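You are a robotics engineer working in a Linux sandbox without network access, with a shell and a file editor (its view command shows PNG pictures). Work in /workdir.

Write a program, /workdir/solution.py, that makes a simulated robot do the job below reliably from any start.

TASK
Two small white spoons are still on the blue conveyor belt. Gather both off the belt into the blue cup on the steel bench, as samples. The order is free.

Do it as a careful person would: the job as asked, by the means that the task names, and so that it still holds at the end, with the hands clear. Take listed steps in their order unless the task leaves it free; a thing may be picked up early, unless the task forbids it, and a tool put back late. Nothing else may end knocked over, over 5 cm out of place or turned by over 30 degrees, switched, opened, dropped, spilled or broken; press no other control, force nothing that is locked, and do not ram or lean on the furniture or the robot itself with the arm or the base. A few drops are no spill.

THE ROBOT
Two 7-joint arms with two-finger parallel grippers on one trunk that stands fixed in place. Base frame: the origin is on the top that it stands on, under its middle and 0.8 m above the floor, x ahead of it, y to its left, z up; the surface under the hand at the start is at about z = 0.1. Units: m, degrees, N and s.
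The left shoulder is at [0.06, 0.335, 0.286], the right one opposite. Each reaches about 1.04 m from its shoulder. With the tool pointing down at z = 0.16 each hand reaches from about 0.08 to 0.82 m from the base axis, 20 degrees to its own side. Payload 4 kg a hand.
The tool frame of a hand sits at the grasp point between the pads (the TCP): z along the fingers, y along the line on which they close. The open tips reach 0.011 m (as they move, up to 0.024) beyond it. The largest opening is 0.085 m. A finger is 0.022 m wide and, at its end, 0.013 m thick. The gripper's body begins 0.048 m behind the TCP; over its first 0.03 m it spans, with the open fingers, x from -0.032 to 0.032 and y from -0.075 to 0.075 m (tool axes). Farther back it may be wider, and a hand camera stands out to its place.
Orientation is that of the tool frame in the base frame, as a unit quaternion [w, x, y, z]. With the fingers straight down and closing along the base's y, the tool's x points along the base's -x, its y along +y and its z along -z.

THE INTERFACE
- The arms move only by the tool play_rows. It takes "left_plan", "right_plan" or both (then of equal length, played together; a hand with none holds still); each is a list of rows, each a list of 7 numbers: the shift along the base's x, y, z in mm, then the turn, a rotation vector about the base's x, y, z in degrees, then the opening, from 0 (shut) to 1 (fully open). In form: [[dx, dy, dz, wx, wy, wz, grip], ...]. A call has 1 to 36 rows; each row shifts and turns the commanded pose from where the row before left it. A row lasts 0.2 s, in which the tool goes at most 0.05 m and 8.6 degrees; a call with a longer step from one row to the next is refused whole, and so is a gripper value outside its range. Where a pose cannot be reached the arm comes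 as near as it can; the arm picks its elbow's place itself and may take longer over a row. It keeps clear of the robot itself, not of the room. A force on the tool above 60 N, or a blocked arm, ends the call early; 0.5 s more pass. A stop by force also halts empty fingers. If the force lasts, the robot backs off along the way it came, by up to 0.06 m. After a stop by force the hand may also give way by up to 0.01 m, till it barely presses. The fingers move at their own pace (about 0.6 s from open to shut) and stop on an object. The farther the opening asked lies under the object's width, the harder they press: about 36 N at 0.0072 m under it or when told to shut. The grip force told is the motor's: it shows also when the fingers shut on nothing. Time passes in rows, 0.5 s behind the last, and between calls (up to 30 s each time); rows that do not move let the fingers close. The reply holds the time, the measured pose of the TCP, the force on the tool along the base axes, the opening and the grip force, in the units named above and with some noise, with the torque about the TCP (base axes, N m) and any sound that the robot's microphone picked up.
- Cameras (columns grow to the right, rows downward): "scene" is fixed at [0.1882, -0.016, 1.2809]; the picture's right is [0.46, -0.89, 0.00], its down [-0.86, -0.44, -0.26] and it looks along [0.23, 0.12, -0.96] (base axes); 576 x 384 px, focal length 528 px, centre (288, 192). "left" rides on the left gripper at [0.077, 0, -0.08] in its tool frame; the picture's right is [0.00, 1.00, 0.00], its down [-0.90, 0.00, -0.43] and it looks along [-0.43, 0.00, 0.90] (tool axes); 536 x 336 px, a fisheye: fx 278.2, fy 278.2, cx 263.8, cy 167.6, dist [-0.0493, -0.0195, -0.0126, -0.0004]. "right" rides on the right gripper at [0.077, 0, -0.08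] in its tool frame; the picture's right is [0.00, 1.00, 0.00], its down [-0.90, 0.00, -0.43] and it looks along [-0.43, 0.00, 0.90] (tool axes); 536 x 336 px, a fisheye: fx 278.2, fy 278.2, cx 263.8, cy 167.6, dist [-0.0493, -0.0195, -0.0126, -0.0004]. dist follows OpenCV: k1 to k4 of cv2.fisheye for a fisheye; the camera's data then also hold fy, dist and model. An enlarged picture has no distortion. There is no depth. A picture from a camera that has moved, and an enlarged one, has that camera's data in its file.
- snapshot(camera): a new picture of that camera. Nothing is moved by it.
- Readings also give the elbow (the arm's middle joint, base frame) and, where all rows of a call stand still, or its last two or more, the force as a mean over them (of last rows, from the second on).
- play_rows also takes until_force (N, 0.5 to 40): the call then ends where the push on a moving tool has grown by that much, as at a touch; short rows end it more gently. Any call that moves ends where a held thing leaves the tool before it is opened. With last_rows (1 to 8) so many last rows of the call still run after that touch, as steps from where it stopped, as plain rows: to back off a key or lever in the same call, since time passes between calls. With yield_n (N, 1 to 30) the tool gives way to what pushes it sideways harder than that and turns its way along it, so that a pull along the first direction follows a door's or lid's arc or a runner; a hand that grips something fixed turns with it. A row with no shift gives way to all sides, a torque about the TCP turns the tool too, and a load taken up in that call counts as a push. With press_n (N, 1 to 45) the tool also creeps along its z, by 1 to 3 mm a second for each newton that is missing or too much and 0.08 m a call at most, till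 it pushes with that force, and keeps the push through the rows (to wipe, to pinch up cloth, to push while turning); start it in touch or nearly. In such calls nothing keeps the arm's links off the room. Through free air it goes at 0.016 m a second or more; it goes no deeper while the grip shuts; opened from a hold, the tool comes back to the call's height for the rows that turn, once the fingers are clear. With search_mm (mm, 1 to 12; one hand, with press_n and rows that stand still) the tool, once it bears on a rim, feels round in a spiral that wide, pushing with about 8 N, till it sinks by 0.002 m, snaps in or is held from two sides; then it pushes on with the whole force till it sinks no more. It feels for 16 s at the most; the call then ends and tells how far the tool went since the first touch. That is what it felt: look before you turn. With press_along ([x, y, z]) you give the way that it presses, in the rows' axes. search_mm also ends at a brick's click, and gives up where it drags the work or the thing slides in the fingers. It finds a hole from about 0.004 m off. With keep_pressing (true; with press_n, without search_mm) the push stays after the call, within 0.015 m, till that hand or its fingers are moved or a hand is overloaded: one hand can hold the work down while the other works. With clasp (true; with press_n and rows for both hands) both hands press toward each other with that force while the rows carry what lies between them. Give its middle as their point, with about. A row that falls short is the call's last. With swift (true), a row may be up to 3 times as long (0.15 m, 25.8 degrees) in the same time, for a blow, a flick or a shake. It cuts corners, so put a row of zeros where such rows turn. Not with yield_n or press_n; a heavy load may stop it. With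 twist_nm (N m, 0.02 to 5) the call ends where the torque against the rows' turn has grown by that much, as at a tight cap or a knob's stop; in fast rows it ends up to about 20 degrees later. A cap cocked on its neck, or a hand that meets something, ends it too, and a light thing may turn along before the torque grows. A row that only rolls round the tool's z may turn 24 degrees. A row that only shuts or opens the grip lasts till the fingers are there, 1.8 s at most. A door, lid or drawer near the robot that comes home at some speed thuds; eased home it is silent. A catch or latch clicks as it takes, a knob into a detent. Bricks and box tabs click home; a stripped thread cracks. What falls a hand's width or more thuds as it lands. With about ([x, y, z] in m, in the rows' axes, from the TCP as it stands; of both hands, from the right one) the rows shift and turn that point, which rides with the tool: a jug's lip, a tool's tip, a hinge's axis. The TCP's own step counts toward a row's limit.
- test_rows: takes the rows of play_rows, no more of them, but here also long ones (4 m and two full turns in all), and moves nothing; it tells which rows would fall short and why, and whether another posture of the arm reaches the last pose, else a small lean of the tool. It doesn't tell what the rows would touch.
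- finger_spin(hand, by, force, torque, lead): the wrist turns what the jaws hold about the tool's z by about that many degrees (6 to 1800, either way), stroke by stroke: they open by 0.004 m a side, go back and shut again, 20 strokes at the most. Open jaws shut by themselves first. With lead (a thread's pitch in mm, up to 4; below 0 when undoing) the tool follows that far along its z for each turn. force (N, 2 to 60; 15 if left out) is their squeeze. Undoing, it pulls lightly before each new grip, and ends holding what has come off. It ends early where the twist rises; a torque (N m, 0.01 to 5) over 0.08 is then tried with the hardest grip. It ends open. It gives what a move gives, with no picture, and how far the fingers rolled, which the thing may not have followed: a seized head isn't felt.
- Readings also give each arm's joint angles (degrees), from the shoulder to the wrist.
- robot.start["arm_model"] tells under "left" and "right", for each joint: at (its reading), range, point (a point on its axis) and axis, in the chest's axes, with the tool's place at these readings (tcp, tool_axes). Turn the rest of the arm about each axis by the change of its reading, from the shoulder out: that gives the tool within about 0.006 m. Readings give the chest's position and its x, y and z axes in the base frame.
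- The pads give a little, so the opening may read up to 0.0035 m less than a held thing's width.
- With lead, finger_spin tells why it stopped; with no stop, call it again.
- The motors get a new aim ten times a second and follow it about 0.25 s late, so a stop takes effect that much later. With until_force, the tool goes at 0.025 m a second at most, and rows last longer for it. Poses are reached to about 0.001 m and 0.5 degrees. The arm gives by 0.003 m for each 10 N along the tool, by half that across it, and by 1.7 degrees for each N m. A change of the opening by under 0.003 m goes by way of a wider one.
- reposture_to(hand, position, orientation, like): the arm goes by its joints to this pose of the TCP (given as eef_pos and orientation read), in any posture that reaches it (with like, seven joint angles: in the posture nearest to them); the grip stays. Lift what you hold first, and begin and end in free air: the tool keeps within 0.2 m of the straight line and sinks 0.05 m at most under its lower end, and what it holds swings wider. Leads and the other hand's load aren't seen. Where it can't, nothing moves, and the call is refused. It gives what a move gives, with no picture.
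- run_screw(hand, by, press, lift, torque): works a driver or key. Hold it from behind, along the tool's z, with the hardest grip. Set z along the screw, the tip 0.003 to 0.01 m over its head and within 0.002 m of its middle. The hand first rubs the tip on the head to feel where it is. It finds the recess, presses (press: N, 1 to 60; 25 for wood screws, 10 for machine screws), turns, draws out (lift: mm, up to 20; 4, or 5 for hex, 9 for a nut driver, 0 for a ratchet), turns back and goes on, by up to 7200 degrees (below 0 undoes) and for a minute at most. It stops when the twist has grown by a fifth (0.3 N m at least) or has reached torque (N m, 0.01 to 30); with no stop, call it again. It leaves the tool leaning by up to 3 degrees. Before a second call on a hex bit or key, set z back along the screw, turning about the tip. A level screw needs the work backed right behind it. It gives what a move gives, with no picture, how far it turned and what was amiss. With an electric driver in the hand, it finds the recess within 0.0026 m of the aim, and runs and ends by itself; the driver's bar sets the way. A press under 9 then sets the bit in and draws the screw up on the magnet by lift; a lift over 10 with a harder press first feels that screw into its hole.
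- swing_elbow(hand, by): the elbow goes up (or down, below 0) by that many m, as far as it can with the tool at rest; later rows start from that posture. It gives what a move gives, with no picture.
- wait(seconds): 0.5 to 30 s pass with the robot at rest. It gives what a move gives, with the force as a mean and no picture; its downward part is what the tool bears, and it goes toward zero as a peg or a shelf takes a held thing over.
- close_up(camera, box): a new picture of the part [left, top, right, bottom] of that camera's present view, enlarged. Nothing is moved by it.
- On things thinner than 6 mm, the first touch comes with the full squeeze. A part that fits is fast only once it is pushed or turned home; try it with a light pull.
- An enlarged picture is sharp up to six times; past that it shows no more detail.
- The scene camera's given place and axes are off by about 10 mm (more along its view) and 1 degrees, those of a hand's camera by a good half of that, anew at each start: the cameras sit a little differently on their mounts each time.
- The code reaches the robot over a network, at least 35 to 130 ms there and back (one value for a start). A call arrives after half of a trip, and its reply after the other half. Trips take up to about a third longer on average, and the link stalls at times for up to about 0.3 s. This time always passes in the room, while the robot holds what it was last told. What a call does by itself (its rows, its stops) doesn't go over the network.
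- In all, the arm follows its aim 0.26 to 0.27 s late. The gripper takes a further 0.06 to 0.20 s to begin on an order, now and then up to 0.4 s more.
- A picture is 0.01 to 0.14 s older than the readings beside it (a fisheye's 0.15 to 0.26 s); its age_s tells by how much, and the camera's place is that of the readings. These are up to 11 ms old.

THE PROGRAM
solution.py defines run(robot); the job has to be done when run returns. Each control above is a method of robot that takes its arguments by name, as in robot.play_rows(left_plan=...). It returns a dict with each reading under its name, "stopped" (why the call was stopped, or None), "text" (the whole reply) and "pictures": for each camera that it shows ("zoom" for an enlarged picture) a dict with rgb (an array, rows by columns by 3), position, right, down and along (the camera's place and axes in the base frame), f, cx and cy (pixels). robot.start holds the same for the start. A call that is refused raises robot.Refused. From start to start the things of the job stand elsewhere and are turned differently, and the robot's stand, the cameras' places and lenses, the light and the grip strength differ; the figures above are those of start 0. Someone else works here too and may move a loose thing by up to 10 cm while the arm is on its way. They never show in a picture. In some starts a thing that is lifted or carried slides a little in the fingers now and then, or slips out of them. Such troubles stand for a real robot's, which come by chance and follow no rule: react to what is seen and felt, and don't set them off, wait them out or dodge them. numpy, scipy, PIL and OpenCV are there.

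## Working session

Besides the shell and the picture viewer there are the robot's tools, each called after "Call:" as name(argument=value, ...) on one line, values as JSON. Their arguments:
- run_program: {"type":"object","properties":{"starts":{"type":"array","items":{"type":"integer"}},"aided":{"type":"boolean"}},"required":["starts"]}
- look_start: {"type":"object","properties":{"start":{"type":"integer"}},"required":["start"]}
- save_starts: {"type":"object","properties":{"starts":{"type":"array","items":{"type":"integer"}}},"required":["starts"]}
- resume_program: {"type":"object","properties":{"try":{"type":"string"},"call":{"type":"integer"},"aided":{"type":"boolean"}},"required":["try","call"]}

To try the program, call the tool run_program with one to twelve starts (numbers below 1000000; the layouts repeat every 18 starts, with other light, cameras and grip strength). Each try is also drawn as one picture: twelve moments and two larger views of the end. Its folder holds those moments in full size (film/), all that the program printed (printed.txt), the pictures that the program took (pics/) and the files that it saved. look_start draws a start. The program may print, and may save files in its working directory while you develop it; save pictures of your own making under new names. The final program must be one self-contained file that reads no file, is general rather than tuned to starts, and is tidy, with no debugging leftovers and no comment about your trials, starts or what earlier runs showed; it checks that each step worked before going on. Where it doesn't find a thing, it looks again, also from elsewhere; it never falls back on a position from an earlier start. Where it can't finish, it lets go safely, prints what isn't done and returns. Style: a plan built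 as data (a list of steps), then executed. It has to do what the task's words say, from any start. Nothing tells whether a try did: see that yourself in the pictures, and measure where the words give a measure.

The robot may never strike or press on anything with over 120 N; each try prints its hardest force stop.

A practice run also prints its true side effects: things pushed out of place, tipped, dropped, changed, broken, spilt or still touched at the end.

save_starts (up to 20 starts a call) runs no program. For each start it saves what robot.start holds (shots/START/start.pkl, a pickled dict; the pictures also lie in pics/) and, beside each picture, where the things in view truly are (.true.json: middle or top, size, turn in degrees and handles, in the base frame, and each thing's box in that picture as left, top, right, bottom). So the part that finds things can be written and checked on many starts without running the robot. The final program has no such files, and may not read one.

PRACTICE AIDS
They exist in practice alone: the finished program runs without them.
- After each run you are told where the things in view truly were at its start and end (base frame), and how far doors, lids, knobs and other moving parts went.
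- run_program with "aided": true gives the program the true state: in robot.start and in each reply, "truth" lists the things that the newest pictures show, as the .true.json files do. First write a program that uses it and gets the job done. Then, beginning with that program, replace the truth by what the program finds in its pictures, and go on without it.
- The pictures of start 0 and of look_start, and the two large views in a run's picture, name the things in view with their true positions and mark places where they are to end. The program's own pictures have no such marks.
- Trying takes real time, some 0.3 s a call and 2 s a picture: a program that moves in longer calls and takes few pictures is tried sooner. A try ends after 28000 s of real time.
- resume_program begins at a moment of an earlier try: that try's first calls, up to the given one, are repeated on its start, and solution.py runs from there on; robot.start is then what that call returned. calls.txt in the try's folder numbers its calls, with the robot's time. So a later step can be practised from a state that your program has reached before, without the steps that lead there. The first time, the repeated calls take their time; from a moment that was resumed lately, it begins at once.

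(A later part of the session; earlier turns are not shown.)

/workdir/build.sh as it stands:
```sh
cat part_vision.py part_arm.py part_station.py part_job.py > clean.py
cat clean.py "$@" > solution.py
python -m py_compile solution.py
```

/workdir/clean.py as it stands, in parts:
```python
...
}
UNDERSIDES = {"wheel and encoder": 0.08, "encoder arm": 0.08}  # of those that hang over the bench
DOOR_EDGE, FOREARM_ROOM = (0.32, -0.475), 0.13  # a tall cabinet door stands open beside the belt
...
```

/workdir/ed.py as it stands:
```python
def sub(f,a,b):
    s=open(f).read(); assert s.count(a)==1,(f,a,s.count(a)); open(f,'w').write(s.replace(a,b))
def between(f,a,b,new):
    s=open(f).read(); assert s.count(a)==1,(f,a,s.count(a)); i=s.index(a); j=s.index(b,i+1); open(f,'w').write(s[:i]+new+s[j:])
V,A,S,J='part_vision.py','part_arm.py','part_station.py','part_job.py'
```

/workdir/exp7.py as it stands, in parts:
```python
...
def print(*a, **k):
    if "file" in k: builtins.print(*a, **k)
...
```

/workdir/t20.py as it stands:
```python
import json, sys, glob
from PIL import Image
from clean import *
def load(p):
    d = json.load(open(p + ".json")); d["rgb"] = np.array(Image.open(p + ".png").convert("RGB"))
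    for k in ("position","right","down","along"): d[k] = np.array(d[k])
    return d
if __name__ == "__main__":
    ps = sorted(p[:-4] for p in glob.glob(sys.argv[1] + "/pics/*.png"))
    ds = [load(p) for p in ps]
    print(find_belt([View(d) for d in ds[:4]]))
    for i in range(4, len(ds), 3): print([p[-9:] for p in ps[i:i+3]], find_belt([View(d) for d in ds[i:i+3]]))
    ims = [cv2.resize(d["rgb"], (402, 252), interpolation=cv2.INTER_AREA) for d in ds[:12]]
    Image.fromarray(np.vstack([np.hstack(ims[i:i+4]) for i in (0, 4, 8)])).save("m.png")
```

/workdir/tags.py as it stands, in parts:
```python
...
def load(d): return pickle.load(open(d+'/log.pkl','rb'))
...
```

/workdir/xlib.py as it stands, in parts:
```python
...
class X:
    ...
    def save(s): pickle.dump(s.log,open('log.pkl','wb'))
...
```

View /workdir/m.png

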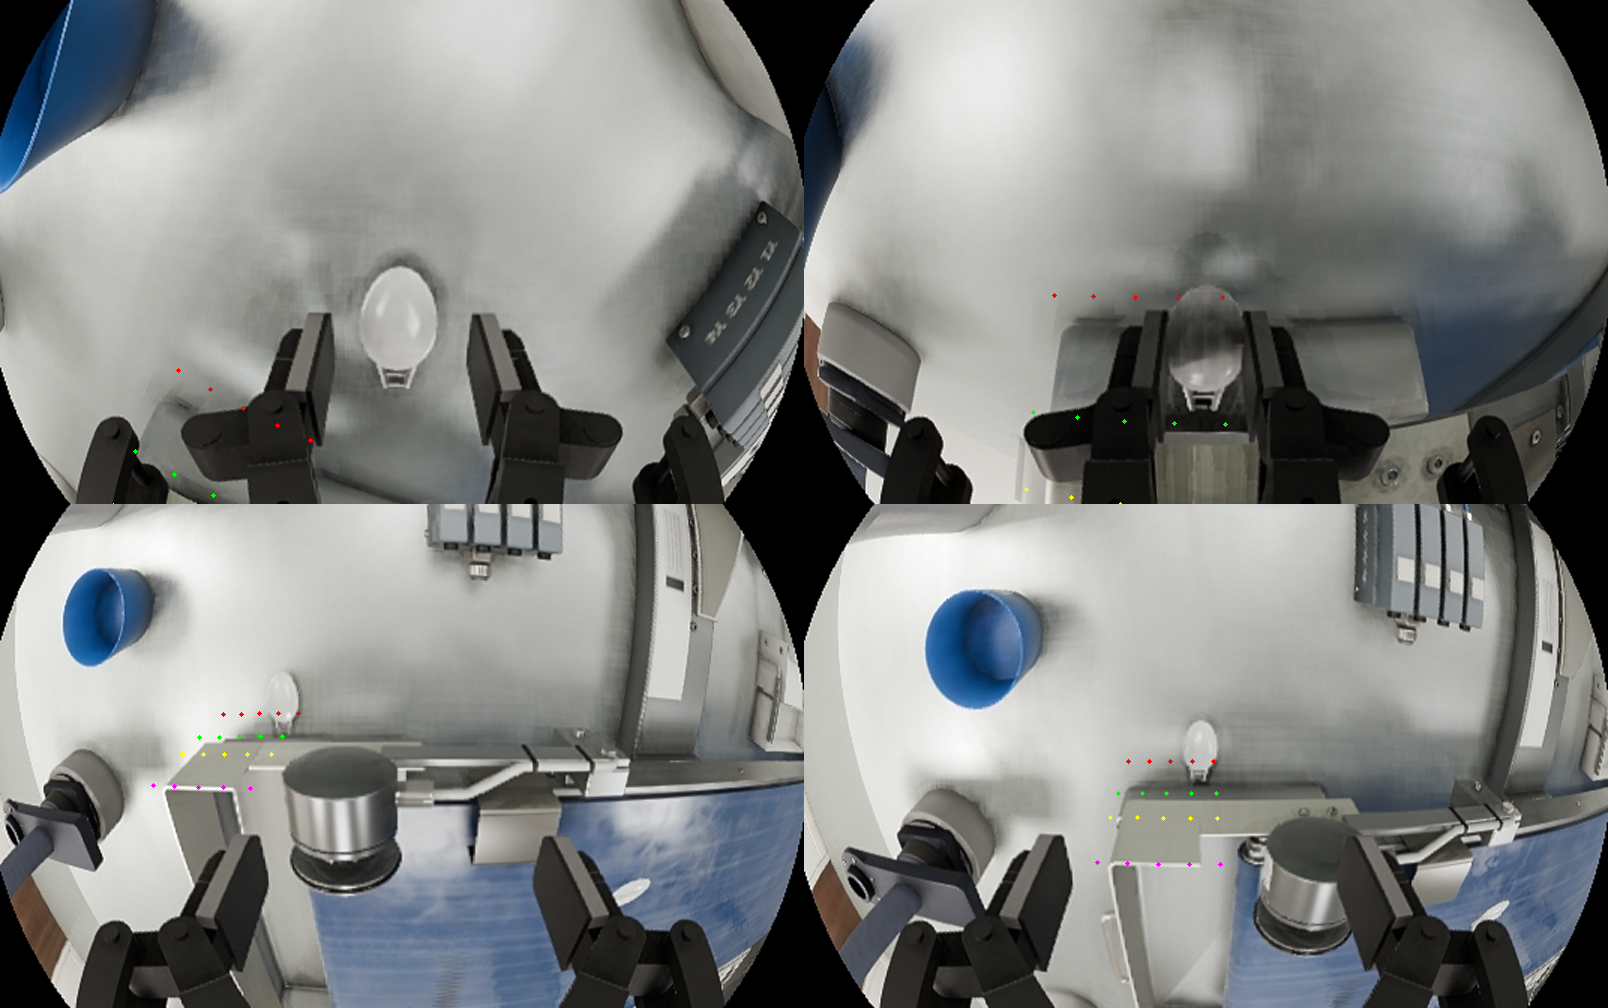

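```bash
cd /workdir && python - <<'EOF'
import pickle, numpy as np
log = pickle.load(open('runs/031_start17/log.pkl','rb'))
last=None
for i,(tag,r,_) in enumerate(log):
    for t in r.get('truth',[]):
        if t['name']=='catch tray':
            k=(t['centre'],t.get('size'),t['yaw'])
            if k!=last: print(i,tag,k); last=k
EOF
grep -h -A8 '"catch tray"' shots/*/pics/000_scene.true.json 2>/dev/null | head -0; ls shots | head -3
```

```text
0 start ([0.254, -0.121, 0.025], [0.37, 0.201, 0.05], -90.0)
12 carry_spoon ([0.255, -0.124, 0.025], [0.37, 0.201, 0.05], -90.0)
0
1
10
```

```bash
cd /workdir && python - <<'EOF'
from ed import *
sub(S, 'UNDERSIDES = {"wheel and encoder": 0.08, "encoder arm": 0.08}  # of those that hang over the bench',
 'UNDERSIDES = {"wheel and encoder": 0.08, "encoder arm": 0.08, "end guard": 0.035}  # free room under overhangs')
EOF
sed -i 's/^_places = .*/_places = [(-0.04, 0.055), (-0.06, 0.05), (-0.02, 0.05)]/' exp7.py; sh build.sh harness.py exp7.py
```

```text
(no output)
```

Call:
run_program(starts=[17], aided=true)

```text
start 17: the program ran to its end; ended at 699 s after 458 calls; force stops 0; side effects: none; picture: runs/032_start17/film.png
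truly, at the start (base frame, m): plastic spoon middle [0.538, -0.038, 0.103], turned 22.0 degrees; sample cup middle [0.098, 0.189, 0.028], turned -168.0 degrees; plastic spoon middle [0.412, -0.097, 0.103], turned 144.0 degrees; encoder arm middle [0.331, 0.081, 0.129], turned to -0.0 degrees (shut 0.0, open 100.0); measuring wheel middle [0.315, 0.044, 0.132], turned to -0.0 degrees (shut 0.0, open 360.0); pressure knob middle [0.5, 0.484, 0.232], turned to 180.0 degrees (shut 0.0, open 180.0); catch tray middle [0.254, -0.121, 0.025], turned -90.0 degrees; tub lid middle [0.3, 0.355, 0.056], turned -90.0 degrees; batch tub middle [0.3, 0.355, 0.029], turned -90.0 degrees; air shut-off valve middle [0.5, 0.55, 0.231], turned to 90.0 degrees (shut 0.0, open 90.0); scorched spoon middle [0.329, -0.395, 0.007], turned -93.0 degrees; sensor cable middle [0.642, -0.453, 0.14]; air hose middle [0.771, 0.325, 0.151]; valve cable middle [0.733, 0.33, 0.088]; condensate cup middle [0.5, 0.489, 0.035], turned -90.0 degrees; inspection dish middle [0.295, -0.425, 0.008], turned -90.0 degrees
truly, at the end (base frame, m): plastic spoon middle [0.538, -0.038, 0.103], turned 22.0 degrees; sample cup middle [0.098, 0.189, 0.028], turned -168.0 degrees; plastic spoon middle [0.271, 0.078, 0.003], turned 19.0 degrees; measuring wheel middle [0.315, 0.044, 0.132], turned to -0.0 degrees (shut 0.0, open 360.0); encoder arm middle [0.331, 0.081, 0.129], turned to -0.0 degrees (shut 0.0, open 100.0); air shut-off valve middle [0.5, 0.55, 0.231], turned to 90.0 degrees (shut 0.0, open 90.0); pressure knob middle [0.5, 0.484, 0.232], turned to 180.0 degrees (shut 0.0, open 180.0); tub lid middle [0.3, 0.355, 0.056], turned -90.0 degrees; batch tub middle [0.3, 0.355, 0.029], turned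 -90.0 degrees; catch tray middle [0.254, -0.121, 0.025], turned -90.0 degrees; pre-inked stamp middle [0.29, 0.7, 0.038], turned -90.0 degrees; spray bottle middle [0.53, 0.7, 0.135], turned -70.0 degrees; marker pen middle [0.34, 0.62, 0.009], turned -10.0 degrees; tare key middle [0.162, 0.457, 0.036], slid to -0.0 (shut 0.0, open 0.002); sponge middle [0.4, 0.7, 0.016]; bench scale middle [0.23, 0.5, 0.021], turned -90.0 degrees
truly, parts that move: encoder arm turns from 0 (shut) to 100 (open) degrees: -0 at the start, -0 to -0 on the way, -0 at the end; measuring wheel turns from 0 (shut) to 360 (open) degrees: -0 at the start, -0 to -0 on the way, -0 at the end; pressure knob turns from 0 (shut) to 180 (open) degrees: 180 at the start, 180 to 180 on the way, 180 at the end; air shut-off valve turns from 0 (shut) to 90 (open) degrees: 90 at the start, 90 to 90 on the way, 90 at the end; tare key slides from 0 (shut) to 2 (open) mm: -0 at the start, -0 to -0 on the way, -0 at the end; front pusher slides from 0 (shut) to 60 (open) mm: 0 at the start, 0 to 0 on the way, 0 at the end; start button slides from 0 (shut) to 4 (open) mm: -0 at the start, -0 to -0 on the way, -0 at the end; speed dial turns from 0 (shut) to 120 (open) degrees: 0 at the start, 0 to 0 on the way, 0 at the end
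```

```bash
cd /workdir && cat runs/032_start17/drops.txt; grep HITCH runs/032_start17/trace.txt
```

```text
drop at (-0.04, 0.055) t 76.8
       find_spoon [([-0.039, 0.035, 0.003], 99.0, 0)]
       confirm [([-0.037, 0.073, 0.003], 99.0, 0)]
       confirm [([-0.109, 0.098, 0.003], 98.0, 0)]
   recovered at [-0.108  0.097] t 204.8
drop at (-0.06, 0.05) t 229.7
       find_spoon [([-0.064, 0.043, 0.003], 4.0, 0)]
       confirm [([-0.066, 0.084, 0.003], 3.0, 0)]
       confirm [([-0.058, 0.092, 0.003], -17.0, 0)]
   recovered at [-0.058  0.091] t 350.4
drop at (-0.02, 0.05) t 374.1
       find_spoon [([-0.013, 0.024, 0.003], 23.0, 0)]
       confirm [([-0.013, 0.021, 0.003], 19.0, 0)]
  HITCH laid down
  HITCH the spoon did not slide along with the fingers
  HITCH laid down
  HITCH laid down
  HITCH the spoon lies where the fingers cannot get at it
  HITCH no spoon was found outside the cup
  HITCH no spoon was found outside the cup
  HITCH no spoon was found outside the cup
  HITCH the spoon lies where the fingers cannot get at it
  HITCH no spoon was found outside the cup
  HITCH no spoon that the hand can get at was found
```

```bash
cd /workdir && sh build.sh && cmp clean.py solution.py && awk 'length>120' solution.py; wc -l solution.py; grep -n "open(\|pickle\|truth" solution.py
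```

```text
1096 solution.py
```

Call:
run_program(starts=[144,145,146,147,148,149,150,151,152])

```text
start 144: the program ran to its end; ended at 158 s after 100 calls; force stops 0; side effects: none; picture: runs/033_start144/film.png
truly, at the start (base frame, m): plastic spoon middle [0.538, 0.012, 0.103], turned 22.0 degrees; sample cup middle [0.409, 0.185, 0.028], turned -28.0 degrees; plastic spoon middle [0.67, 0.046, 0.103], turned -35.0 degrees; encoder arm middle [0.331, 0.132, 0.129], turned to -0.0 degrees (shut 0.0, open 100.0); measuring wheel middle [0.315, 0.094, 0.132], turned to -0.0 degrees (shut 0.0, open 360.0); pressure knob middle [0.5, 0.534, 0.232], turned to 180.0 degrees (shut 0.0, open 180.0); tub lid middle [0.3, 0.405, 0.056], turned -90.0 degrees; catch tray middle [0.254, -0.071, 0.025], turned -90.0 degrees; batch tub middle [0.3, 0.405, 0.029], turned -90.0 degrees; air shut-off valve middle [0.5, 0.6, 0.231], turned to 90.0 degrees (shut 0.0, open 90.0); scorched spoon middle [0.329, -0.345, 0.007], turned -93.0 degrees; condensate cup middle [0.5, 0.539, 0.035], turned -90.0 degrees; inspection dish middle [0.295, -0.375, 0.008], turned -90.0 degrees; tare key middle [0.162, 0.507, 0.036], slid to -0.0 (shut 0.0, open 0.002)
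truly, at the end (base frame, m): plastic spoon middle [0.416, 0.183, 0.007], turned -2.0 degrees; sample cup middle [0.409, 0.185, 0.028], turned -28.0 degrees; plastic spoon middle [0.422, 0.198, 0.009], turned -41.0 degrees; air shut-off valve middle [0.5, 0.6, 0.231], turned to 90.0 degrees (shut 0.0, open 90.0); pressure knob middle [0.5, 0.534, 0.232], turned to 180.0 degrees (shut 0.0, open 180.0); measuring wheel middle [0.315, 0.094, 0.132], turned to -0.0 degrees (shut 0.0, open 360.0); encoder arm middle [0.331, 0.132, 0.129], turned to -0.0 degrees (shut 0.0, open 100.0); spray bottle trigger middle [0.517, 0.784, 0.225], turned to -0.0 degrees (shut 0.0, open 20.0); catch tray middle [0.254, -0.071, 0.025], turned -90.0 degrees; sensor cable middle [0.642, -0.403, 0.14]; bench scale middle [0.23, 0.55, 0.021], turned -90.0 degrees; pre-inked stamp middle [0.29, 0.75, 0.038], turned -90.0 degrees; spray bottle middle [0.53, 0.75, 0.135], turned -70.0 degrees; marker pen middle [0.34, 0.67, 0.009], turned -10.0 degrees; tub lid middle [0.3, 0.405, 0.056], turned -90.0 degrees; tare key middle [0.162, 0.507, 0.036], slid to -0.0 (shut 0.0, open 0.002)
truly, parts that move: encoder arm turns from 0 (shut) to 100 (open) degrees: -0 at the start, -0 to -0 on the way, -0 at the end; measuring wheel turns from 0 (shut) to 360 (open) degrees: -0 at the start, -0 to -0 on the way, -0 at the end; pressure knob turns from 0 (shut) to 180 (open) degrees: 180 at the start, 180 to 180 on the way, 180 at the end; air shut-off valve turns from 0 (shut) to 90 (open) degrees: 90 at the start, 90 to 90 on the way, 90 at the end; tare key slides from 0 (shut) to 2 (open) mm: -0 at the start, -0 to -0 on the way, -0 at the end; spray bottle trigger turns from 0 (shut) to 20 (open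) degrees: -0 at the start, -0 to -0 on the way, -0 at the end; front pusher slides from 0 (shut) to 60 (open) mm: 0 at the start, 0 to 0 on the way, 0 at the end; rear pusher slides from 0 (shut) to 60 (open) mm: 0 at the start, 0 to 0 on the way, 0 at the end
put spoon 2 in the cup: the spoon is no longer where it was
Both spoons are in the cup and the belt is clear.

start 145: the program ran to its end; ended at 134 s after 88 calls; force stops 0; side effects: none; picture: runs/033_start145/film.png
truly, at the start (base frame, m): plastic spoon middle [0.588, -0.038, 0.103], turned 22.0 degrees; sample cup middle [0.139, 0.003, 0.028], turned 12.0 degrees; plastic spoon middle [0.522, -0.039, 0.103], turned -87.0 degrees; encoder arm middle [0.381, 0.081, 0.129], turned to -0.0 degrees (shut 0.0, open 100.0); measuring wheel middle [0.365, 0.044, 0.132], turned to -0.0 degrees (shut 0.0, open 360.0); scorched spoon middle [0.379, -0.395, 0.007], turned -93.0 degrees; sensor cable middle [0.692, -0.453, 0.14]; inspection dish middle [0.345, -0.425, 0.008], turned -90.0 degrees; pressure knob middle [0.55, 0.484, 0.232], turned to 180.0 degrees (shut 0.0, open 180.0); catch tray middle [0.304, -0.121, 0.025], turned -90.0 degrees; main switch middle [0.371, -0.555, 0.082], turned to 90.0 degrees (shut 0.0, open 90.0); tub lid middle [0.35, 0.355, 0.056], turned -90.0 degrees; scorched spoon middle [0.314, -0.456, 0.007], turned 86.0 degrees; speed dial middle [0.295, -0.555, 0.083], turned to 0.0 degrees (shut 0.0, open 120.0); scrap cup middle [0.225, -0.435, 0.028], turned -90.0 degrees; batch tub middle [0.35, 0.355, 0.029], turned -90.0 degrees
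truly, at the end (base frame, m): plastic spoon middle [0.141, 0.003, 0.014], turned 0.0 degrees; sample cup middle [0.139, 0.003, 0.028], turned 12.0 degrees; plastic spoon middle [0.141, 0.0, 0.007], turned -86.0 degrees; scorched spoon middle [0.379, -0.395, 0.007], turned -93.0 degrees; main switch middle [0.371, -0.555, 0.082], turned to 90.0 degrees (shut 0.0, open 90.0); inspection dish middle [0.345, -0.425, 0.008], turned -90.0 degrees; speed dial middle [0.295, -0.555, 0.083], turned to 0.0 degrees (shut 0.0, open 120.0); scorched spoon middle [0.314, -0.456, 0.007], turned 86.0 degrees; scrap cup middle [0.225, -0.435, 0.028], turned -90.0 degrees; air shut-off valve middle [0.55, 0.55, 0.231], turned to 90.0 degrees (shut 0.0, open 90.0); pressure knob middle [0.55, 0.484, 0.232], turned to 180.0 degrees (shut 0.0, open 180.0); spray bottle trigger middle [0.568, 0.734, 0.225], turned to -0.0 degrees (shut 0.0, open 20.0); sensor cable middle [0.692, -0.453, 0.14]; direction switch middle [0.295, -0.625, 0.083], turned to 0.0 degrees (shut 0.0, open 60.0); catch tray middle [0.304, -0.121, 0.025], turned -90.0 degrees; stop button middle [0.222, -0.625, 0.074], slid to -0.0 (shut 0.0, open 0.004)
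truly, parts that move: encoder arm turns from 0 (shut) to 100 (open) degrees: -0 at the start, -0 to -0 on the way, -0 at the end; measuring wheel turns from 0 (shut) to 360 (open) degrees: -0 at the start, -0 to -0 on the way, -0 at the end; pressure knob turns from 0 (shut) to 180 (open) degrees: 180 at the start, 180 to 180 on the way, 180 at the end; main switch turns from 0 (shut) to 90 (open) degrees: 90 at the start, 90 to 90 on the way, 90 at the end; speed dial turns from 0 (shut) to 120 (open) degrees: 0 at the start, 0 to 0 on the way, 0 at the end; air shut-off valve turns from 0 (shut) to 90 (open) degrees: 90 at the start, 90 to 90 on the way, 90 at the end; spray bottle trigger turns from 0 (shut) to 20 (open) degrees: -0 at the start, -0 to -0 on the way, -0 at the end; front pusher slides from 0 (shut) to 60 (open) mm: 0 at the start, 0 to 0 on the way, 0 at the end
Both spoons are in the cup and the belt is clear.

start 146: the program ran to its end; ended at 138 s after 84 calls; force stops 0; side effects: none; picture: runs/033_start146/film.png
truly, at the start (base frame, m): plastic spoon middle [0.538, -0.038, 0.103], turned 22.0 degrees; sample cup middle [0.455, 0.16, 0.028], turned 61.0 degrees; plastic spoon middle [0.64, -0.025, 0.103], turned 132.0 degrees; pressure knob middle [0.5, 0.484, 0.232], turned to 180.0 degrees (shut 0.0, open 180.0); encoder arm middle [0.331, 0.082, 0.129], turned to -0.0 degrees (shut 0.0, open 100.0); measuring wheel middle [0.315, 0.044, 0.132], turned to -0.0 degrees (shut 0.0, open 360.0); air shut-off valve middle [0.5, 0.55, 0.231], turned to 90.0 degrees (shut 0.0, open 90.0); tub lid middle [0.3, 0.355, 0.056], turned -90.0 degrees; catch tray middle [0.254, -0.121, 0.025], turned -90.0 degrees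; air hose middle [0.771, 0.325, 0.151]; valve cable middle [0.733, 0.33, 0.088]; batch tub middle [0.3, 0.355, 0.029], turned -90.0 degrees; condensate cup middle [0.5, 0.489, 0.035], turned -90.0 degrees; scorched spoon middle [0.329, -0.395, 0.007], turned -93.0 degrees; sensor cable middle [0.811, 0.265, 0.125]; sensor cable middle [0.642, -0.453, 0.14]
truly, at the end (base frame, m): plastic spoon middle [0.449, 0.16, 0.012], turned -5.0 degrees; sample cup middle [0.455, 0.16, 0.028], turned 61.0 degrees; plastic spoon middle [0.464, 0.162, 0.008], turned 82.0 degrees; air shut-off valve middle [0.5, 0.55, 0.231], turned to 90.0 degrees (shut 0.0, open 90.0); pressure knob middle [0.5, 0.484, 0.232], turned to 180.0 degrees (shut 0.0, open 180.0); measuring wheel middle [0.315, 0.044, 0.132], turned to -0.0 degrees (shut 0.0, open 360.0); encoder arm middle [0.331, 0.082, 0.129], turned to -0.0 degrees (shut 0.0, open 100.0); catch tray middle [0.254, -0.121, 0.025], turned -90.0 degrees; sensor cable middle [0.642, -0.453, 0.14]; pre-inked stamp middle [0.29, 0.7, 0.038], turned -90.0 degrees; spray bottle middle [0.53, 0.7, 0.135], turned -70.0 degrees; marker pen middle [0.34, 0.62, 0.009], turned -10.0 degrees; sponge middle [0.4, 0.7, 0.016]; bench scale middle [0.23, 0.5, 0.021], turned -90.0 degrees; batch card middle [0.18, 0.675, 0.001], turned -86.0 degrees; tare key middle [0.162, 0.457, 0.036], slid to -0.0 (shut 0.0, open 0.002)
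truly, parts that move: pressure knob turns from 0 (shut) to 180 (open) degrees: 180 at the start, 180 to 180 on the way, 180 at the end; encoder arm turns from 0 (shut) to 100 (open) degrees: -0 at the start, -0 to -0 on the way, -0 at the end; measuring wheel turns from 0 (shut) to 360 (open) degrees: -0 at the start, -0 to -0 on the way, -0 at the end; air shut-off valve turns from 0 (shut) to 90 (open) degrees: 90 at the start, 90 to 90 on the way, 90 at the end; front pusher slides from 0 (shut) to 60 (open) mm: 0 at the start, 0 to 0 on the way, 0 at the end; tare key slides from 0 (shut) to 2 (open) mm: -0 at the start, -0 to -0 on the way, -0 at the end; rear pusher slides from 0 (shut) to 60 (open) mm: 0 at the start, 0 to 0 on the way, 0 at the end
Both spoons are in the cup and the belt is clear.

start 147: the program ran to its end; ended at 130 s after 84 calls; force stops 0; side effects: none; picture: runs/033_start147/film.png
truly, at the start (base frame, m): plastic spoon middle [0.588, -0.038, 0.103], turned 22.0 degrees; sample cup middle [0.167, 0.193, 0.028], turned -158.0 degrees; plastic spoon middle [0.675, -0.197, 0.103], turned -46.0 degrees; encoder arm middle [0.381, 0.081, 0.129], turned to -0.0 degrees (shut 0.0, open 100.0); measuring wheel middle [0.365, 0.044, 0.132], turned to -0.0 degrees (shut 0.0, open 360.0); pressure knob middle [0.55, 0.484, 0.232], turned to 180.0 degrees (shut 0.0, open 180.0); tub lid middle [0.35, 0.355, 0.056], turned -90.0 degrees; catch tray middle [0.304, -0.121, 0.025], turned -90.0 degrees; batch tub middle [0.35, 0.355, 0.029], turned -90.0 degrees; air shut-off valve middle [0.55, 0.55, 0.231], turned to 90.0 degrees (shut 0.0, open 90.0); scorched spoon middle [0.379, -0.395, 0.007], turned -93.0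 degrees
truly, at the end (base frame, m): plastic spoon middle [0.173, 0.206, 0.007], turned -32.0 degrees; sample cup middle [0.167, 0.193, 0.028], turned -158.0 degrees; plastic spoon middle [0.162, 0.195, 0.01], turned -80.0 degrees; measuring wheel middle [0.365, 0.044, 0.132], turned to -0.0 degrees (shut 0.0, open 360.0); air shut-off valve middle [0.55, 0.55, 0.231], turned to 90.0 degrees (shut 0.0, open 90.0); encoder arm middle [0.381, 0.081, 0.129], turned to -0.0 degrees (shut 0.0, open 100.0); pressure knob middle [0.55, 0.484, 0.232], turned to 180.0 degrees (shut 0.0, open 180.0); spray bottle trigger middle [0.568, 0.734, 0.225], turned to -0.0 degrees (shut 0.0, open 20.0); catch tray middle [0.304, -0.121, 0.025], turned -90.0 degrees; sensor cable middle [0.692, -0.453, 0.14]; pre-inked stamp middle [0.34, 0.7, 0.038], turned -90.0 degrees; bench scale middle [0.28, 0.5, 0.021], turned -90.0 degrees; marker pen middle [0.39, 0.62, 0.009], turned -10.0 degrees; batch card middle [0.23, 0.675, 0.001], turned -86.0 degrees; tare key middle [0.212, 0.457, 0.036], slid to -0.0 (shut 0.0, open 0.002); spray bottle middle [0.58, 0.7, 0.135], turned -70.0 degrees
truly, parts that move: encoder arm turns from 0 (shut) to 100 (open) degrees: -0 at the start, -0 to -0 on the way, -0 at the end; measuring wheel turns from 0 (shut) to 360 (open) degrees: -0 at the start, -0 to -0 on the way, -0 at the end; pressure knob turns from 0 (shut) to 180 (open) degrees: 180 at the start, 180 to 180 on the way, 180 at the end; air shut-off valve turns from 0 (shut) to 90 (open) degrees: 90 at the start, 90 to 90 on the way, 90 at the end; spray bottle trigger turns from 0 (shut) to 20 (open) degrees: -0 at the start, -0 to -0 on the way, -0 at the end; tare key slides from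 0 (shut) to 2 (open) mm: -0 at the start, -0 to -0 on the way, -0 at the end; front pusher slides from 0 (shut) to 60 (open) mm: 0 at the start, 0 to 0 on the way, 0 at the end
Both spoons are in the cup and the belt is clear.

start 148: the program ran to its end; ended at 125 s after 82 calls; force stops 0; side effects: none; picture: runs/033_start148/film.png
truly, at the start (base frame, m): plastic spoon middle [0.538, -0.038, 0.103], turned 22.0 degrees; sample cup middle [0.139, 0.196, 0.028], turned 78.0 degrees; plastic spoon middle [0.511, -0.168, 0.103], turned 79.0 degrees; encoder arm middle [0.331, 0.081, 0.129], turned to -0.0 degrees (shut 0.0, open 100.0); measuring wheel middle [0.315, 0.044, 0.132], turned to -0.0 degrees (shut 0.0, open 360.0); catch tray middle [0.254, -0.121, 0.025], turned -90.0 degrees; pressure knob middle [0.5, 0.484, 0.232], turned to 180.0 degrees (shut 0.0, open 180.0); scorched spoon middle [0.329, -0.395, 0.007], turned -93.0 degrees; tub lid middle [0.3, 0.355, 0.056], turned -90.0 degrees; sensor cable middle [0.642, -0.453, 0.14]; air shut-off valve middle [0.5, 0.55, 0.231], turned to 90.0 degrees (shut 0.0, open 90.0); inspection dish middle [0.295, -0.425, 0.008], turned -90.0 degrees; batch tub middle [0.3, 0.355, 0.029], turned -90.0 degrees; air hose middle [0.771, 0.325, 0.151]; scorched spoon middle [0.264, -0.456, 0.007], turned 86.0 degrees; valve cable middle [0.733, 0.33, 0.088]
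truly, at the end (base frame, m): plastic spoon middle [0.127, 0.193, 0.01], turned -60.0 degrees; sample cup middle [0.139, 0.196, 0.028], turned 78.0 degrees; plastic spoon middle [0.155, 0.193, 0.007], turned 70.0 degrees; air shut-off valve middle [0.5, 0.55, 0.231], turned to 90.0 degrees (shut 0.0, open 90.0); pressure knob middle [0.5, 0.484, 0.232], turned to 180.0 degrees (shut 0.0, open 180.0); spray bottle trigger middle [0.518, 0.734, 0.225], turned to -0.0 degrees (shut 0.0, open 20.0); measuring wheel middle [0.315, 0.044, 0.132], turned to -0.0 degrees (shut 0.0, open 360.0); encoder arm middle [0.331, 0.081, 0.129], turned to -0.0 degrees (shut 0.0, open 100.0); catch tray middle [0.254, -0.121, 0.025], turned -90.0 degrees; sensor cable middle [0.642, -0.453, 0.14]; pre-inked stamp middle [0.29, 0.7, 0.038], turned -90.0 degrees; spray bottle middle [0.53, 0.7, 0.135], turned -70.0 degrees; marker pen middle [0.34, 0.62, 0.009], turned -10.0 degrees; sponge middle [0.4, 0.7, 0.016]; bench scale middle [0.23, 0.5, 0.021], turned -90.0 degrees; batch card middle [0.18, 0.675, 0.001], turned -86.0 degrees
truly, parts that move: encoder arm turns from 0 (shut) to 100 (open) degrees: -0 at the start, -0 to -0 on the way, -0 at the end; measuring wheel turns from 0 (shut) to 360 (open) degrees: -0 at the start, -0 to -0 on the way, -0 at the end; pressure knob turns from 0 (shut) to 180 (open) degrees: 180 at the start, 180 to 180 on the way, 180 at the end; air shut-off valve turns from 0 (shut) to 90 (open) degrees: 90 at the start, 90 to 90 on the way, 90 at the end; spray bottle trigger turns from 0 (shut) to 20 (open) degrees: -0 at the start, -0 to -0 on the way, -0 at the end; front pusher slides from 0 (shut) to 60 (open) mm: 0 at the start, 0 to 0 on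 the way, 0 at the end; tare key slides from 0 (shut) to 2 (open) mm: -0 at the start, -0 to -0 on the way, -0 at the end; main switch turns from 0 (shut) to 90 (open) degrees: 90 at the start, 90 to 90 on the way, 90 at the end
Both spoons are in the cup and the belt is clear.

start 149: the program ran to its end; ended at 173 s after 106 calls; force stops 0; side effects: none; picture: runs/033_start149/film.png
truly, at the start (base frame, m): plastic spoon middle [0.587, -0.388, 0.103], turned 22.0 degrees; sample cup middle [0.109, -0.061, 0.028], turned -7.0 degrees; plastic spoon middle [0.687, -0.468, 0.103], turned -14.0 degrees; pressure knob middle [0.55, 0.134, 0.232], turned to 180.0 degrees (shut 0.0, open 180.0); air shut-off valve middle [0.55, 0.2, 0.231], turned to 90.0 degrees (shut 0.0, open 90.0); encoder arm middle [0.381, -0.269, 0.129], turned to -0.0 degrees (shut 0.0, open 100.0); scorched spoon middle [0.379, -0.745, 0.007], turned -93.0 degrees; tub lid middle [0.35, 0.005, 0.056], turned -90.0 degrees; measuring wheel middle [0.365, -0.306, 0.132], turned to -0.0 degrees (shut 0.0, open 360.0); catch tray middle [0.304, -0.471, 0.025], turned -90.0 degrees; inspection dish middle [0.345, -0.775, 0.008], turned -90.0 degrees; sensor cable middle [0.692, -0.803, 0.14]; main switch middle [0.371, -0.905, 0.082], turned to 90.0 degrees (shut 0.0, open 90.0); scorched spoon middle [0.314, -0.806, 0.007], turned 86.0 degrees; batch tub middle [0.35, 0.005, 0.029], turned -90.0 degrees; speed dial middle [0.295, -0.905, 0.083], turned to 0.0 degrees (shut 0.0, open 120.0)
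truly, at the end (base frame, m): plastic spoon middle [0.112, -0.061, 0.007], turned -1.0 degrees; sample cup middle [0.109, -0.061, 0.028], turned -7.0 degrees; plastic spoon middle [0.109, -0.067, 0.013], turned 97.0 degrees; scorched spoon middle [0.379, -0.745, 0.007], turned -93.0 degrees; inspection dish middle [0.345, -0.775, 0.008], turned -90.0 degrees; main switch middle [0.371, -0.905, 0.082], turned to 90.0 degrees (shut 0.0, open 90.0); speed dial middle [0.295, -0.905, 0.083], turned to 0.0 degrees (shut 0.0, open 120.0); scorched spoon middle [0.314, -0.806, 0.007], turned 86.0 degrees; scrap cup middle [0.225, -0.785, 0.028], turned -90.0 degrees; start button middle [0.222, -0.905, 0.074], slid to -0.0 (shut 0.0, open 0.004); direction switch middle [0.295, -0.975, 0.083], turned to 0.0 degrees (shut 0.0, open 60.0); catch tray middle [0.304, -0.471, 0.025], turned -90.0 degrees; sensor cable middle [0.692, -0.803, 0.14]; stop button middle [0.222, -0.975, 0.074], slid to -0.0 (shut 0.0, open 0.004); spray bottle trigger middle [0.568, 0.384, 0.225], turned to -0.0 degrees (shut 0.0, open 20.0); feeder switch middle [0.295, -1.045, 0.083], turned to 0.0 degrees (shut 0.0, open 60.0)
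truly, parts that move: pressure knob turns from 0 (shut) to 180 (open) degrees: 180 at the start, 180 to 180 on the way, 180 at the end; air shut-off valve turns from 0 (shut) to 90 (open) degrees: 90 at the start, 90 to 90 on the way, 90 at the end; encoder arm turns from 0 (shut) to 100 (open) degrees: -0 at the start, -0 to -0 on the way, -0 at the end; measuring wheel turns from 0 (shut) to 360 (open) degrees: -0 at the start, -0 to -0 on the way, -0 at the end; main switch turns from 0 (shut) to 90 (open) degrees: 90 at the start, 90 to 90 on the way, 90 at the end; speed dial turns from 0 (shut) to 120 (open) degrees: 0 at the start, 0 to 0 on the way, 0 at the end; spray bottle trigger turns from 0 (shut) to 20 (open) degrees: -0 at the start, -0 to -0 on the way, -0 at the end; start button slides from 0 (shut) to 4 (open) mm: -0 at the start, -0 to -0 on the way, -0 at the end
put spoon 2 in the cup: the spoon slipped out of the fingers
Both spoons are in the cup and the belt is clear.

start 150: the program ran to its end; ended at 361 s after 222 calls; force stops 0; side effects: none; picture: runs/033_start150/film.png
truly, at the start (base frame, m): plastic spoon middle [0.538, -0.038, 0.103], turned 22.0 degrees; sample cup middle [0.049, 0.209, 0.028], turned -163.0 degrees; plastic spoon middle [0.501, -0.252, 0.103], turned -67.0 degrees; encoder arm middle [0.331, 0.081, 0.129], turned to -0.0 degrees (shut 0.0, open 100.0); measuring wheel middle [0.315, 0.044, 0.132], turned to -0.0 degrees (shut 0.0, open 360.0); sensor cable middle [0.642, -0.453, 0.14]; tub lid middle [0.3, 0.355, 0.056], turned -90.0 degrees; scorched spoon middle [0.329, -0.395, 0.007], turned -93.0 degrees; pressure knob middle [0.5, 0.484, 0.232], turned to 180.0 degrees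 (shut 0.0, open 180.0); catch tray middle [0.254, -0.121, 0.025], turned -90.0 degrees; batch tub middle [0.3, 0.355, 0.029], turned -90.0 degrees; inspection dish middle [0.295, -0.425, 0.008], turned -90.0 degrees; valve cable middle [0.733, 0.33, 0.088]; air hose middle [0.771, 0.325, 0.151]; sensor cable middle [0.805, -0.463, 0.14]; main switch middle [0.321, -0.555, 0.082], turned to 90.0 degrees (shut 0.0, open 90.0)
truly, at the end (base frame, m): plastic spoon middle [0.053, 0.213, 0.014], turned 47.0 degrees; sample cup middle [0.049, 0.209, 0.028], turned -163.0 degrees; plastic spoon middle [0.051, 0.215, 0.007], turned 137.0 degrees; pressure knob middle [0.5, 0.484, 0.232], turned to 180.0 degrees (shut 0.0, open 180.0); measuring wheel middle [0.315, 0.044, 0.132], turned to -0.0 degrees (shut 0.0, open 360.0); encoder arm middle [0.331, 0.081, 0.129], turned to -0.0 degrees (shut 0.0, open 100.0); catch tray middle [0.254, -0.121, 0.025], turned -90.0 degrees; sensor cable middle [0.642, -0.453, 0.14]; pre-inked stamp middle [0.29, 0.7, 0.038], turned -90.0 degrees; spray bottle middle [0.53, 0.7, 0.135], turned -70.0 degrees; marker pen middle [0.34, 0.62, 0.009], turned -10.0 degrees; sponge middle [0.4, 0.7, 0.016]; bench scale middle [0.23, 0.5, 0.021], turned -90.0 degrees; batch card middle [0.18, 0.675, 0.001], turned -86.0 degrees; tare key middle [0.162, 0.457, 0.036], slid to -0.0 (shut 0.0, open 0.002)
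truly, parts that move: encoder arm turns from 0 (shut) to 100 (open) degrees: -0 at the start, -0 to -0 on the way, -0 at the end; measuring wheel turns from 0 (shut) to 360 (open) degrees: -0 at the start, -0 to -0 on the way, -0 at the end; pressure knob turns from 0 (shut) to 180 (open) degrees: 180 at the start, 180 to 180 on the way, 180 at the end; main switch turns from 0 (shut) to 90 (open) degrees: 90 at the start, 90 to 90 on the way, 90 at the end; front pusher slides from 0 (shut) to 60 (open) mm: 0 at the start, 0 to 0 on the way, 0 at the end; tare key slides from 0 (shut) to 2 (open) mm: -0 at the start, -0 to -0 on the way, -0 at the end; speed dial turns from 0 (shut) to 120 (open) degrees: 0 at the start, 0 to 0 on the way, 0 at the end
put spoon 1 in the cup: the spoon is no longer where it was
put spoon 1 in the cup: the spoon slipped out of the fingers
put spoon 2 in the cup: the spoon slipped out of the fingers
put spoon 2 in the cup: the spoon slipped out of the fingers
put spoon 2 in the cup: the spoon slipped out of the fingers
Both spoons are in the cup and the belt is clear.

start 151: the program ran to its end; ended at 26 s after 15 calls; force stops 0; side effects: none; picture: runs/033_start151/film.png
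truly, at the start (base frame, m): plastic spoon middle [0.587, -0.388, 0.103], turned 22.0 degrees; sample cup middle [0.202, -0.032, 0.028], turned -161.0 degrees; plastic spoon middle [0.567, -0.537, 0.103], turned -73.0 degrees; pressure knob middle [0.55, 0.134, 0.232], turned to 180.0 degrees (shut 0.0, open 180.0); air shut-off valve middle [0.55, 0.2, 0.231], turned to 90.0 degrees (shut 0.0, open 90.0); measuring wheel middle [0.365, -0.306, 0.132], turned to -0.0 degrees (shut 0.0, open 360.0); encoder arm middle [0.381, -0.269, 0.129], turned to -0.0 degrees (shut 0.0, open 100.0); tub lid middle [0.35, 0.005, 0.056], turned -90.0 degrees; air hose middle [0.821, -0.025, 0.151]; valve cable middle [0.783, -0.02, 0.088]; condensate cup middle [0.55, 0.139, 0.035], turned -90.0 degrees; catch tray middle [0.304, -0.471, 0.025], turned -90.0 degrees; batch tub middle [0.35, 0.005, 0.029], turned -90.0 degrees; sensor cable middle [0.861, -0.086, 0.125]; front pusher middle [0.85, -0.132, 0.072], slid to 0.0 (shut 0.0, open 0.06); air hose middle [0.921, -0.024, 0.142]
truly, at the end (base frame, m): plastic spoon middle [0.587, -0.388, 0.103], turned 22.0 degrees; sample cup middle [0.202, -0.032, 0.028], turned -161.0 degrees; plastic spoon middle [0.567, -0.537, 0.103], turned -73.0 degrees; encoder arm middle [0.381, -0.269, 0.129], turned to -0.0 degrees (shut 0.0, open 100.0); measuring wheel middle [0.365, -0.306, 0.132], turned to -0.0 degrees (shut 0.0, open 360.0); pressure knob middle [0.55, 0.134, 0.232], turned to 180.0 degrees (shut 0.0, open 180.0); tub lid middle [0.35, 0.005, 0.056], turned -90.0 degrees; batch tub middle [0.35, 0.005, 0.029], turned -90.0 degrees; air shut-off valve middle [0.55, 0.2, 0.231], turned to 90.0 degrees (shut 0.0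, open 90.0); spray bottle trigger middle [0.568, 0.384, 0.225], turned to -0.0 degrees (shut 0.0, open 20.0); tare key middle [0.212, 0.107, 0.036], slid to -0.0 (shut 0.0, open 0.002); condensate cup middle [0.55, 0.139, 0.035], turned -90.0 degrees; bench scale middle [0.28, 0.15, 0.021], turned -90.0 degrees
truly, parts that move: pressure knob turns from 0 (shut) to 180 (open) degrees: 180 at the start, 180 to 180 on the way, 180 at the end; air shut-off valve turns from 0 (shut) to 90 (open) degrees: 90 at the start, 90 to 90 on the way, 90 at the end; measuring wheel turns from 0 (shut) to 360 (open) degrees: -0 at the start, -0 to -0 on the way, -0 at the end; encoder arm turns from 0 (shut) to 100 (open) degrees: -0 at the start, -0 to -0 on the way, -0 at the end; front pusher slides from 0 (shut) to 60 (open) mm: 0 at the start, 0 to 0 on the way, 0 at the end; spray bottle trigger turns from 0 (shut) to 20 (open) degrees: -0 at the start, -0 to -0 on the way, -0 at the end; tare key slides from 0 (shut) to 2 (open) mm: -0 at the start, -0 to -0 on the way, -0 at the end
find the belt: the hand did not get there (out of reach)
find the belt: the hand did not get there (out of reach)
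Not done: find the belt; survey the belt; find the cup; put spoon 1 in the cup; put spoon 2 in the cup; see that no spoon is left on the belt

start 152: the program ran to its end; ended at 167 s after 98 calls; force stops 0; side effects: none; picture: runs/033_start152/film.png
truly, at the start (base frame, m): plastic spoon middle [0.587, -0.388, 0.103], turned 22.0 degrees; sample cup middle [0.159, -0.013, 0.028], turned 175.0 degrees; plastic spoon middle [0.571, -0.483, 0.103], turned 139.0 degrees; pressure knob middle [0.55, 0.134, 0.232], turned to 180.0 degrees (shut 0.0, open 180.0); air shut-off valve middle [0.55, 0.2, 0.231], turned to 90.0 degrees (shut 0.0, open 90.0); tub lid middle [0.35, 0.005, 0.056], turned -90.0 degrees; condensate cup middle [0.55, 0.139, 0.035], turned -90.0 degrees; air hose middle [0.821, -0.025, 0.151]; measuring wheel middle [0.365, -0.306, 0.132], turned to -0.0 degrees (shut 0.0, open 360.0); valve cable middle [0.783, -0.02, 0.088]; encoder arm middle [0.381, -0.269, 0.129], turned to -0.0 degrees (shut 0.0, open 100.0); batch tub middle [0.35, 0.005, 0.029], turned -90.0 degrees; catch tray middle [0.304, -0.471, 0.025], turned -90.0 degrees; sensor cable middle [0.861, -0.086, 0.125]; air hose middle [0.848, 0.114, 0.145]; front pusher middle [0.85, -0.132, 0.072], slid to 0.0 (shut 0.0, open 0.06)
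truly, at the end (base frame, m): plastic spoon middle [0.162, -0.017, 0.007], turned -3.0 degrees; sample cup middle [0.159, -0.013, 0.028], turned 175.0 degrees; plastic spoon middle [0.169, -0.002, 0.008], turned 145.0 degrees; measuring wheel middle [0.365, -0.306, 0.132], turned to -0.0 degrees (shut 0.0, open 360.0); encoder arm middle [0.381, -0.269, 0.129], turned to -0.0 degrees (shut 0.0, open 100.0); catch tray middle [0.304, -0.471, 0.025], turned -90.0 degrees; sensor cable middle [0.692, -0.803, 0.14]; spray bottle trigger middle [0.568, 0.384, 0.225], turned to -0.0 degrees (shut 0.0, open 20.0)
truly, parts that move: pressure knob turns from 0 (shut) to 180 (open) degrees: 180 at the start, 180 to 180 on the way, 180 at the end; air shut-off valve turns from 0 (shut) to 90 (open) degrees: 90 at the start, 90 to 90 on the way, 90 at the end; measuring wheel turns from 0 (shut) to 360 (open) degrees: -0 at the start, -0 to -0 on the way, -0 at the end; encoder arm turns from 0 (shut) to 100 (open) degrees: -0 at the start, -0 to -0 on the way, -0 at the end; front pusher slides from 0 (shut) to 60 (open) mm: 0 at the start, 0 to 0 on the way, 0 at the end; spray bottle trigger turns from 0 (shut) to 20 (open) degrees: -0 at the start, -0 to -0 on the way, -0 at the end; main switch turns from 0 (shut) to 90 (open) degrees: 90 at the start, 90 to 90 on the way, 90 at the end; tare key slides from 0 (shut) to 2 (open) mm: -0 at the start, -0 to -0 on the way, -0 at the end
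put spoon 1 in the cup: the spoon is no longer where it was
Both spoons are in the cup and the belt is clear.
```

```bash
cd /workdir && cat runs/033_start151/calls.txt | cut -c1-260; ls runs/033_start151/pics | grep png; python - <<'EOF'
from t20 import *
ps = sorted(p[:-4] for p in glob.glob("runs/033_start151/pics/*.png"))
ims = [cv2.resize(load(p)["rgb"], (536, 336), interpolation=cv2.INTER_AREA) for p in ps[:9]]
ims += [ims[0]*0]*(9-len(ims))
Image.fromarray(np.vstack([np.hstack(ims[i:i+3]) for i in (0, 3, 6)])).save("m.png")
EOF
```

```text
1 0.1 s test_rows
2 4.9 s play_rows
3 5.0 s snapshot
4 9.3 s play_rows
5 9.4 s snapshot
6 12.7 s play_rows
7 12.8 s snapshot
8 16.1 s play_rows
9 16.2 s snapshot
10 18.2 s play_rows
11 18.2 s snapshot
12 21.6 s play_rows
13 21.7 s snapshot
14 25.2 s play_rows
15 26.4 s play_rows
000_left.png
000_right.png
000_scene.png
003_scene.png
005_right.png
008_right.png
010_scene.png
012_right.png
015_right.png
```

View /workdir/m.png

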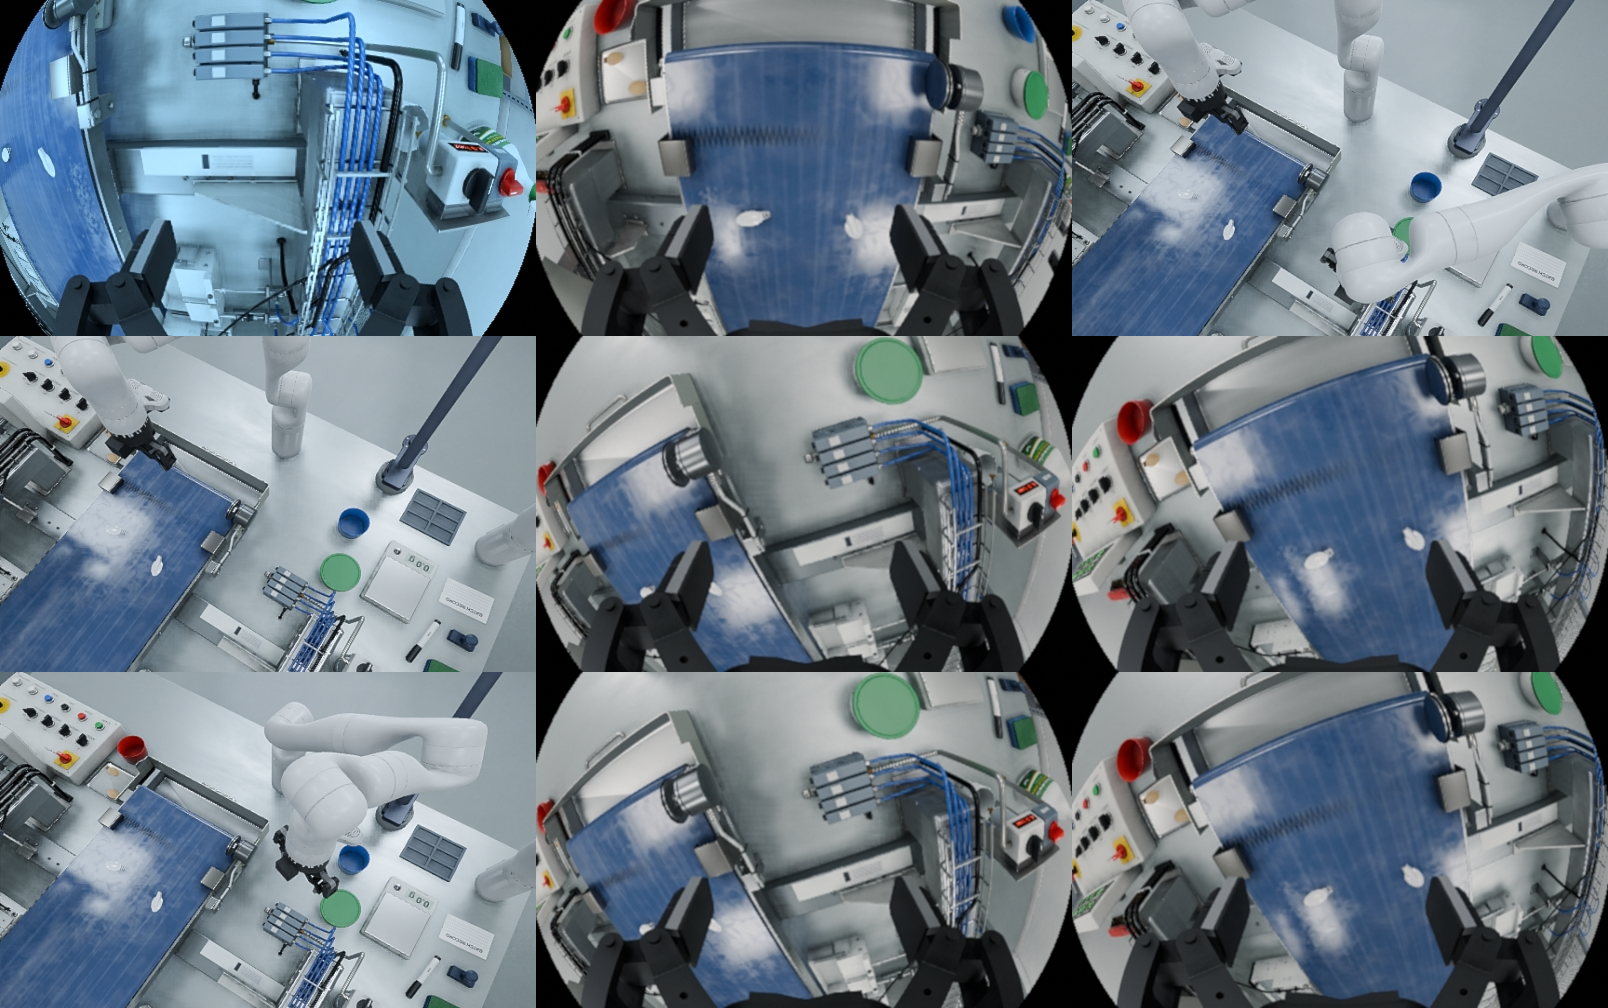

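Call:
save_starts(starts=[200,201,202,203,204,205,206,207,208,209,210,211,212,213,214,215,216,217,218,219])

```text
shots/200: start.pkl, pics/000_scene.true.json, pics/000_right.true.json, pics/000_left.true.json
shots/201: start.pkl, pics/000_scene.true.json, pics/000_right.true.json, pics/000_left.true.json
shots/202: start.pkl, pics/000_scene.true.json, pics/000_right.true.json, pics/000_left.true.json
shots/203: start.pkl, pics/000_scene.true.json, pics/000_right.true.json, pics/000_left.true.json
shots/204: start.pkl, pics/000_scene.true.json, pics/000_right.true.json, pics/000_left.true.json
shots/205: start.pkl, pics/000_scene.true.json, pics/000_right.true.json, pics/000_left.true.json
shots/206: start.pkl, pics/000_scene.true.json, pics/000_right.true.json, pics/000_left.true.json
shots/207: start.pkl, pics/000_scene.true.json, pics/000_right.true.json, pics/000_left.true.json
shots/208: start.pkl, pics/000_scene.true.json, pics/000_right.true.json, pics/000_left.true.json
shots/209: start.pkl, pics/000_scene.true.json, pics/000_right.true.json, pics/000_left.true.json
shots/210: start.pkl, pics/000_scene.true.json, pics/000_right.true.json, pics/000_left.true.json
shots/211: start.pkl, pics/000_scene.true.json, pics/000_right.true.json, pics/000_left.true.json
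shots/212: start.pkl, pics/000_scene.true.json, pics/000_right.true.json, pics/000_left.true.json
shots/213: start.pkl, pics/000_scene.true.json, pics/000_right.true.json, pics/000_left.true.json
shots/214: start.pkl, pics/000_scene.true.json, pics/000_right.true.json, pics/000_left.true.json
shots/215: start.pkl, pics/000_scene.true.json, pics/000_right.true.json, pics/000_left.true.json
shots/216: start.pkl, pics/000_scene.true.json, pics/000_right.true.json, pics/000_left.true.json
shots/217: start.pkl, pics/000_scene.true.json, pics/000_right.true.json, pics/000_left.true.json
shots/218: start.pkl, pics/000_scene.true.json, pics/000_right.true.json, pics/000_left.true.json
shots/219: start.pkl, pics/000_scene.true.json, pics/000_right.true.json, pics/000_left.true.json
```

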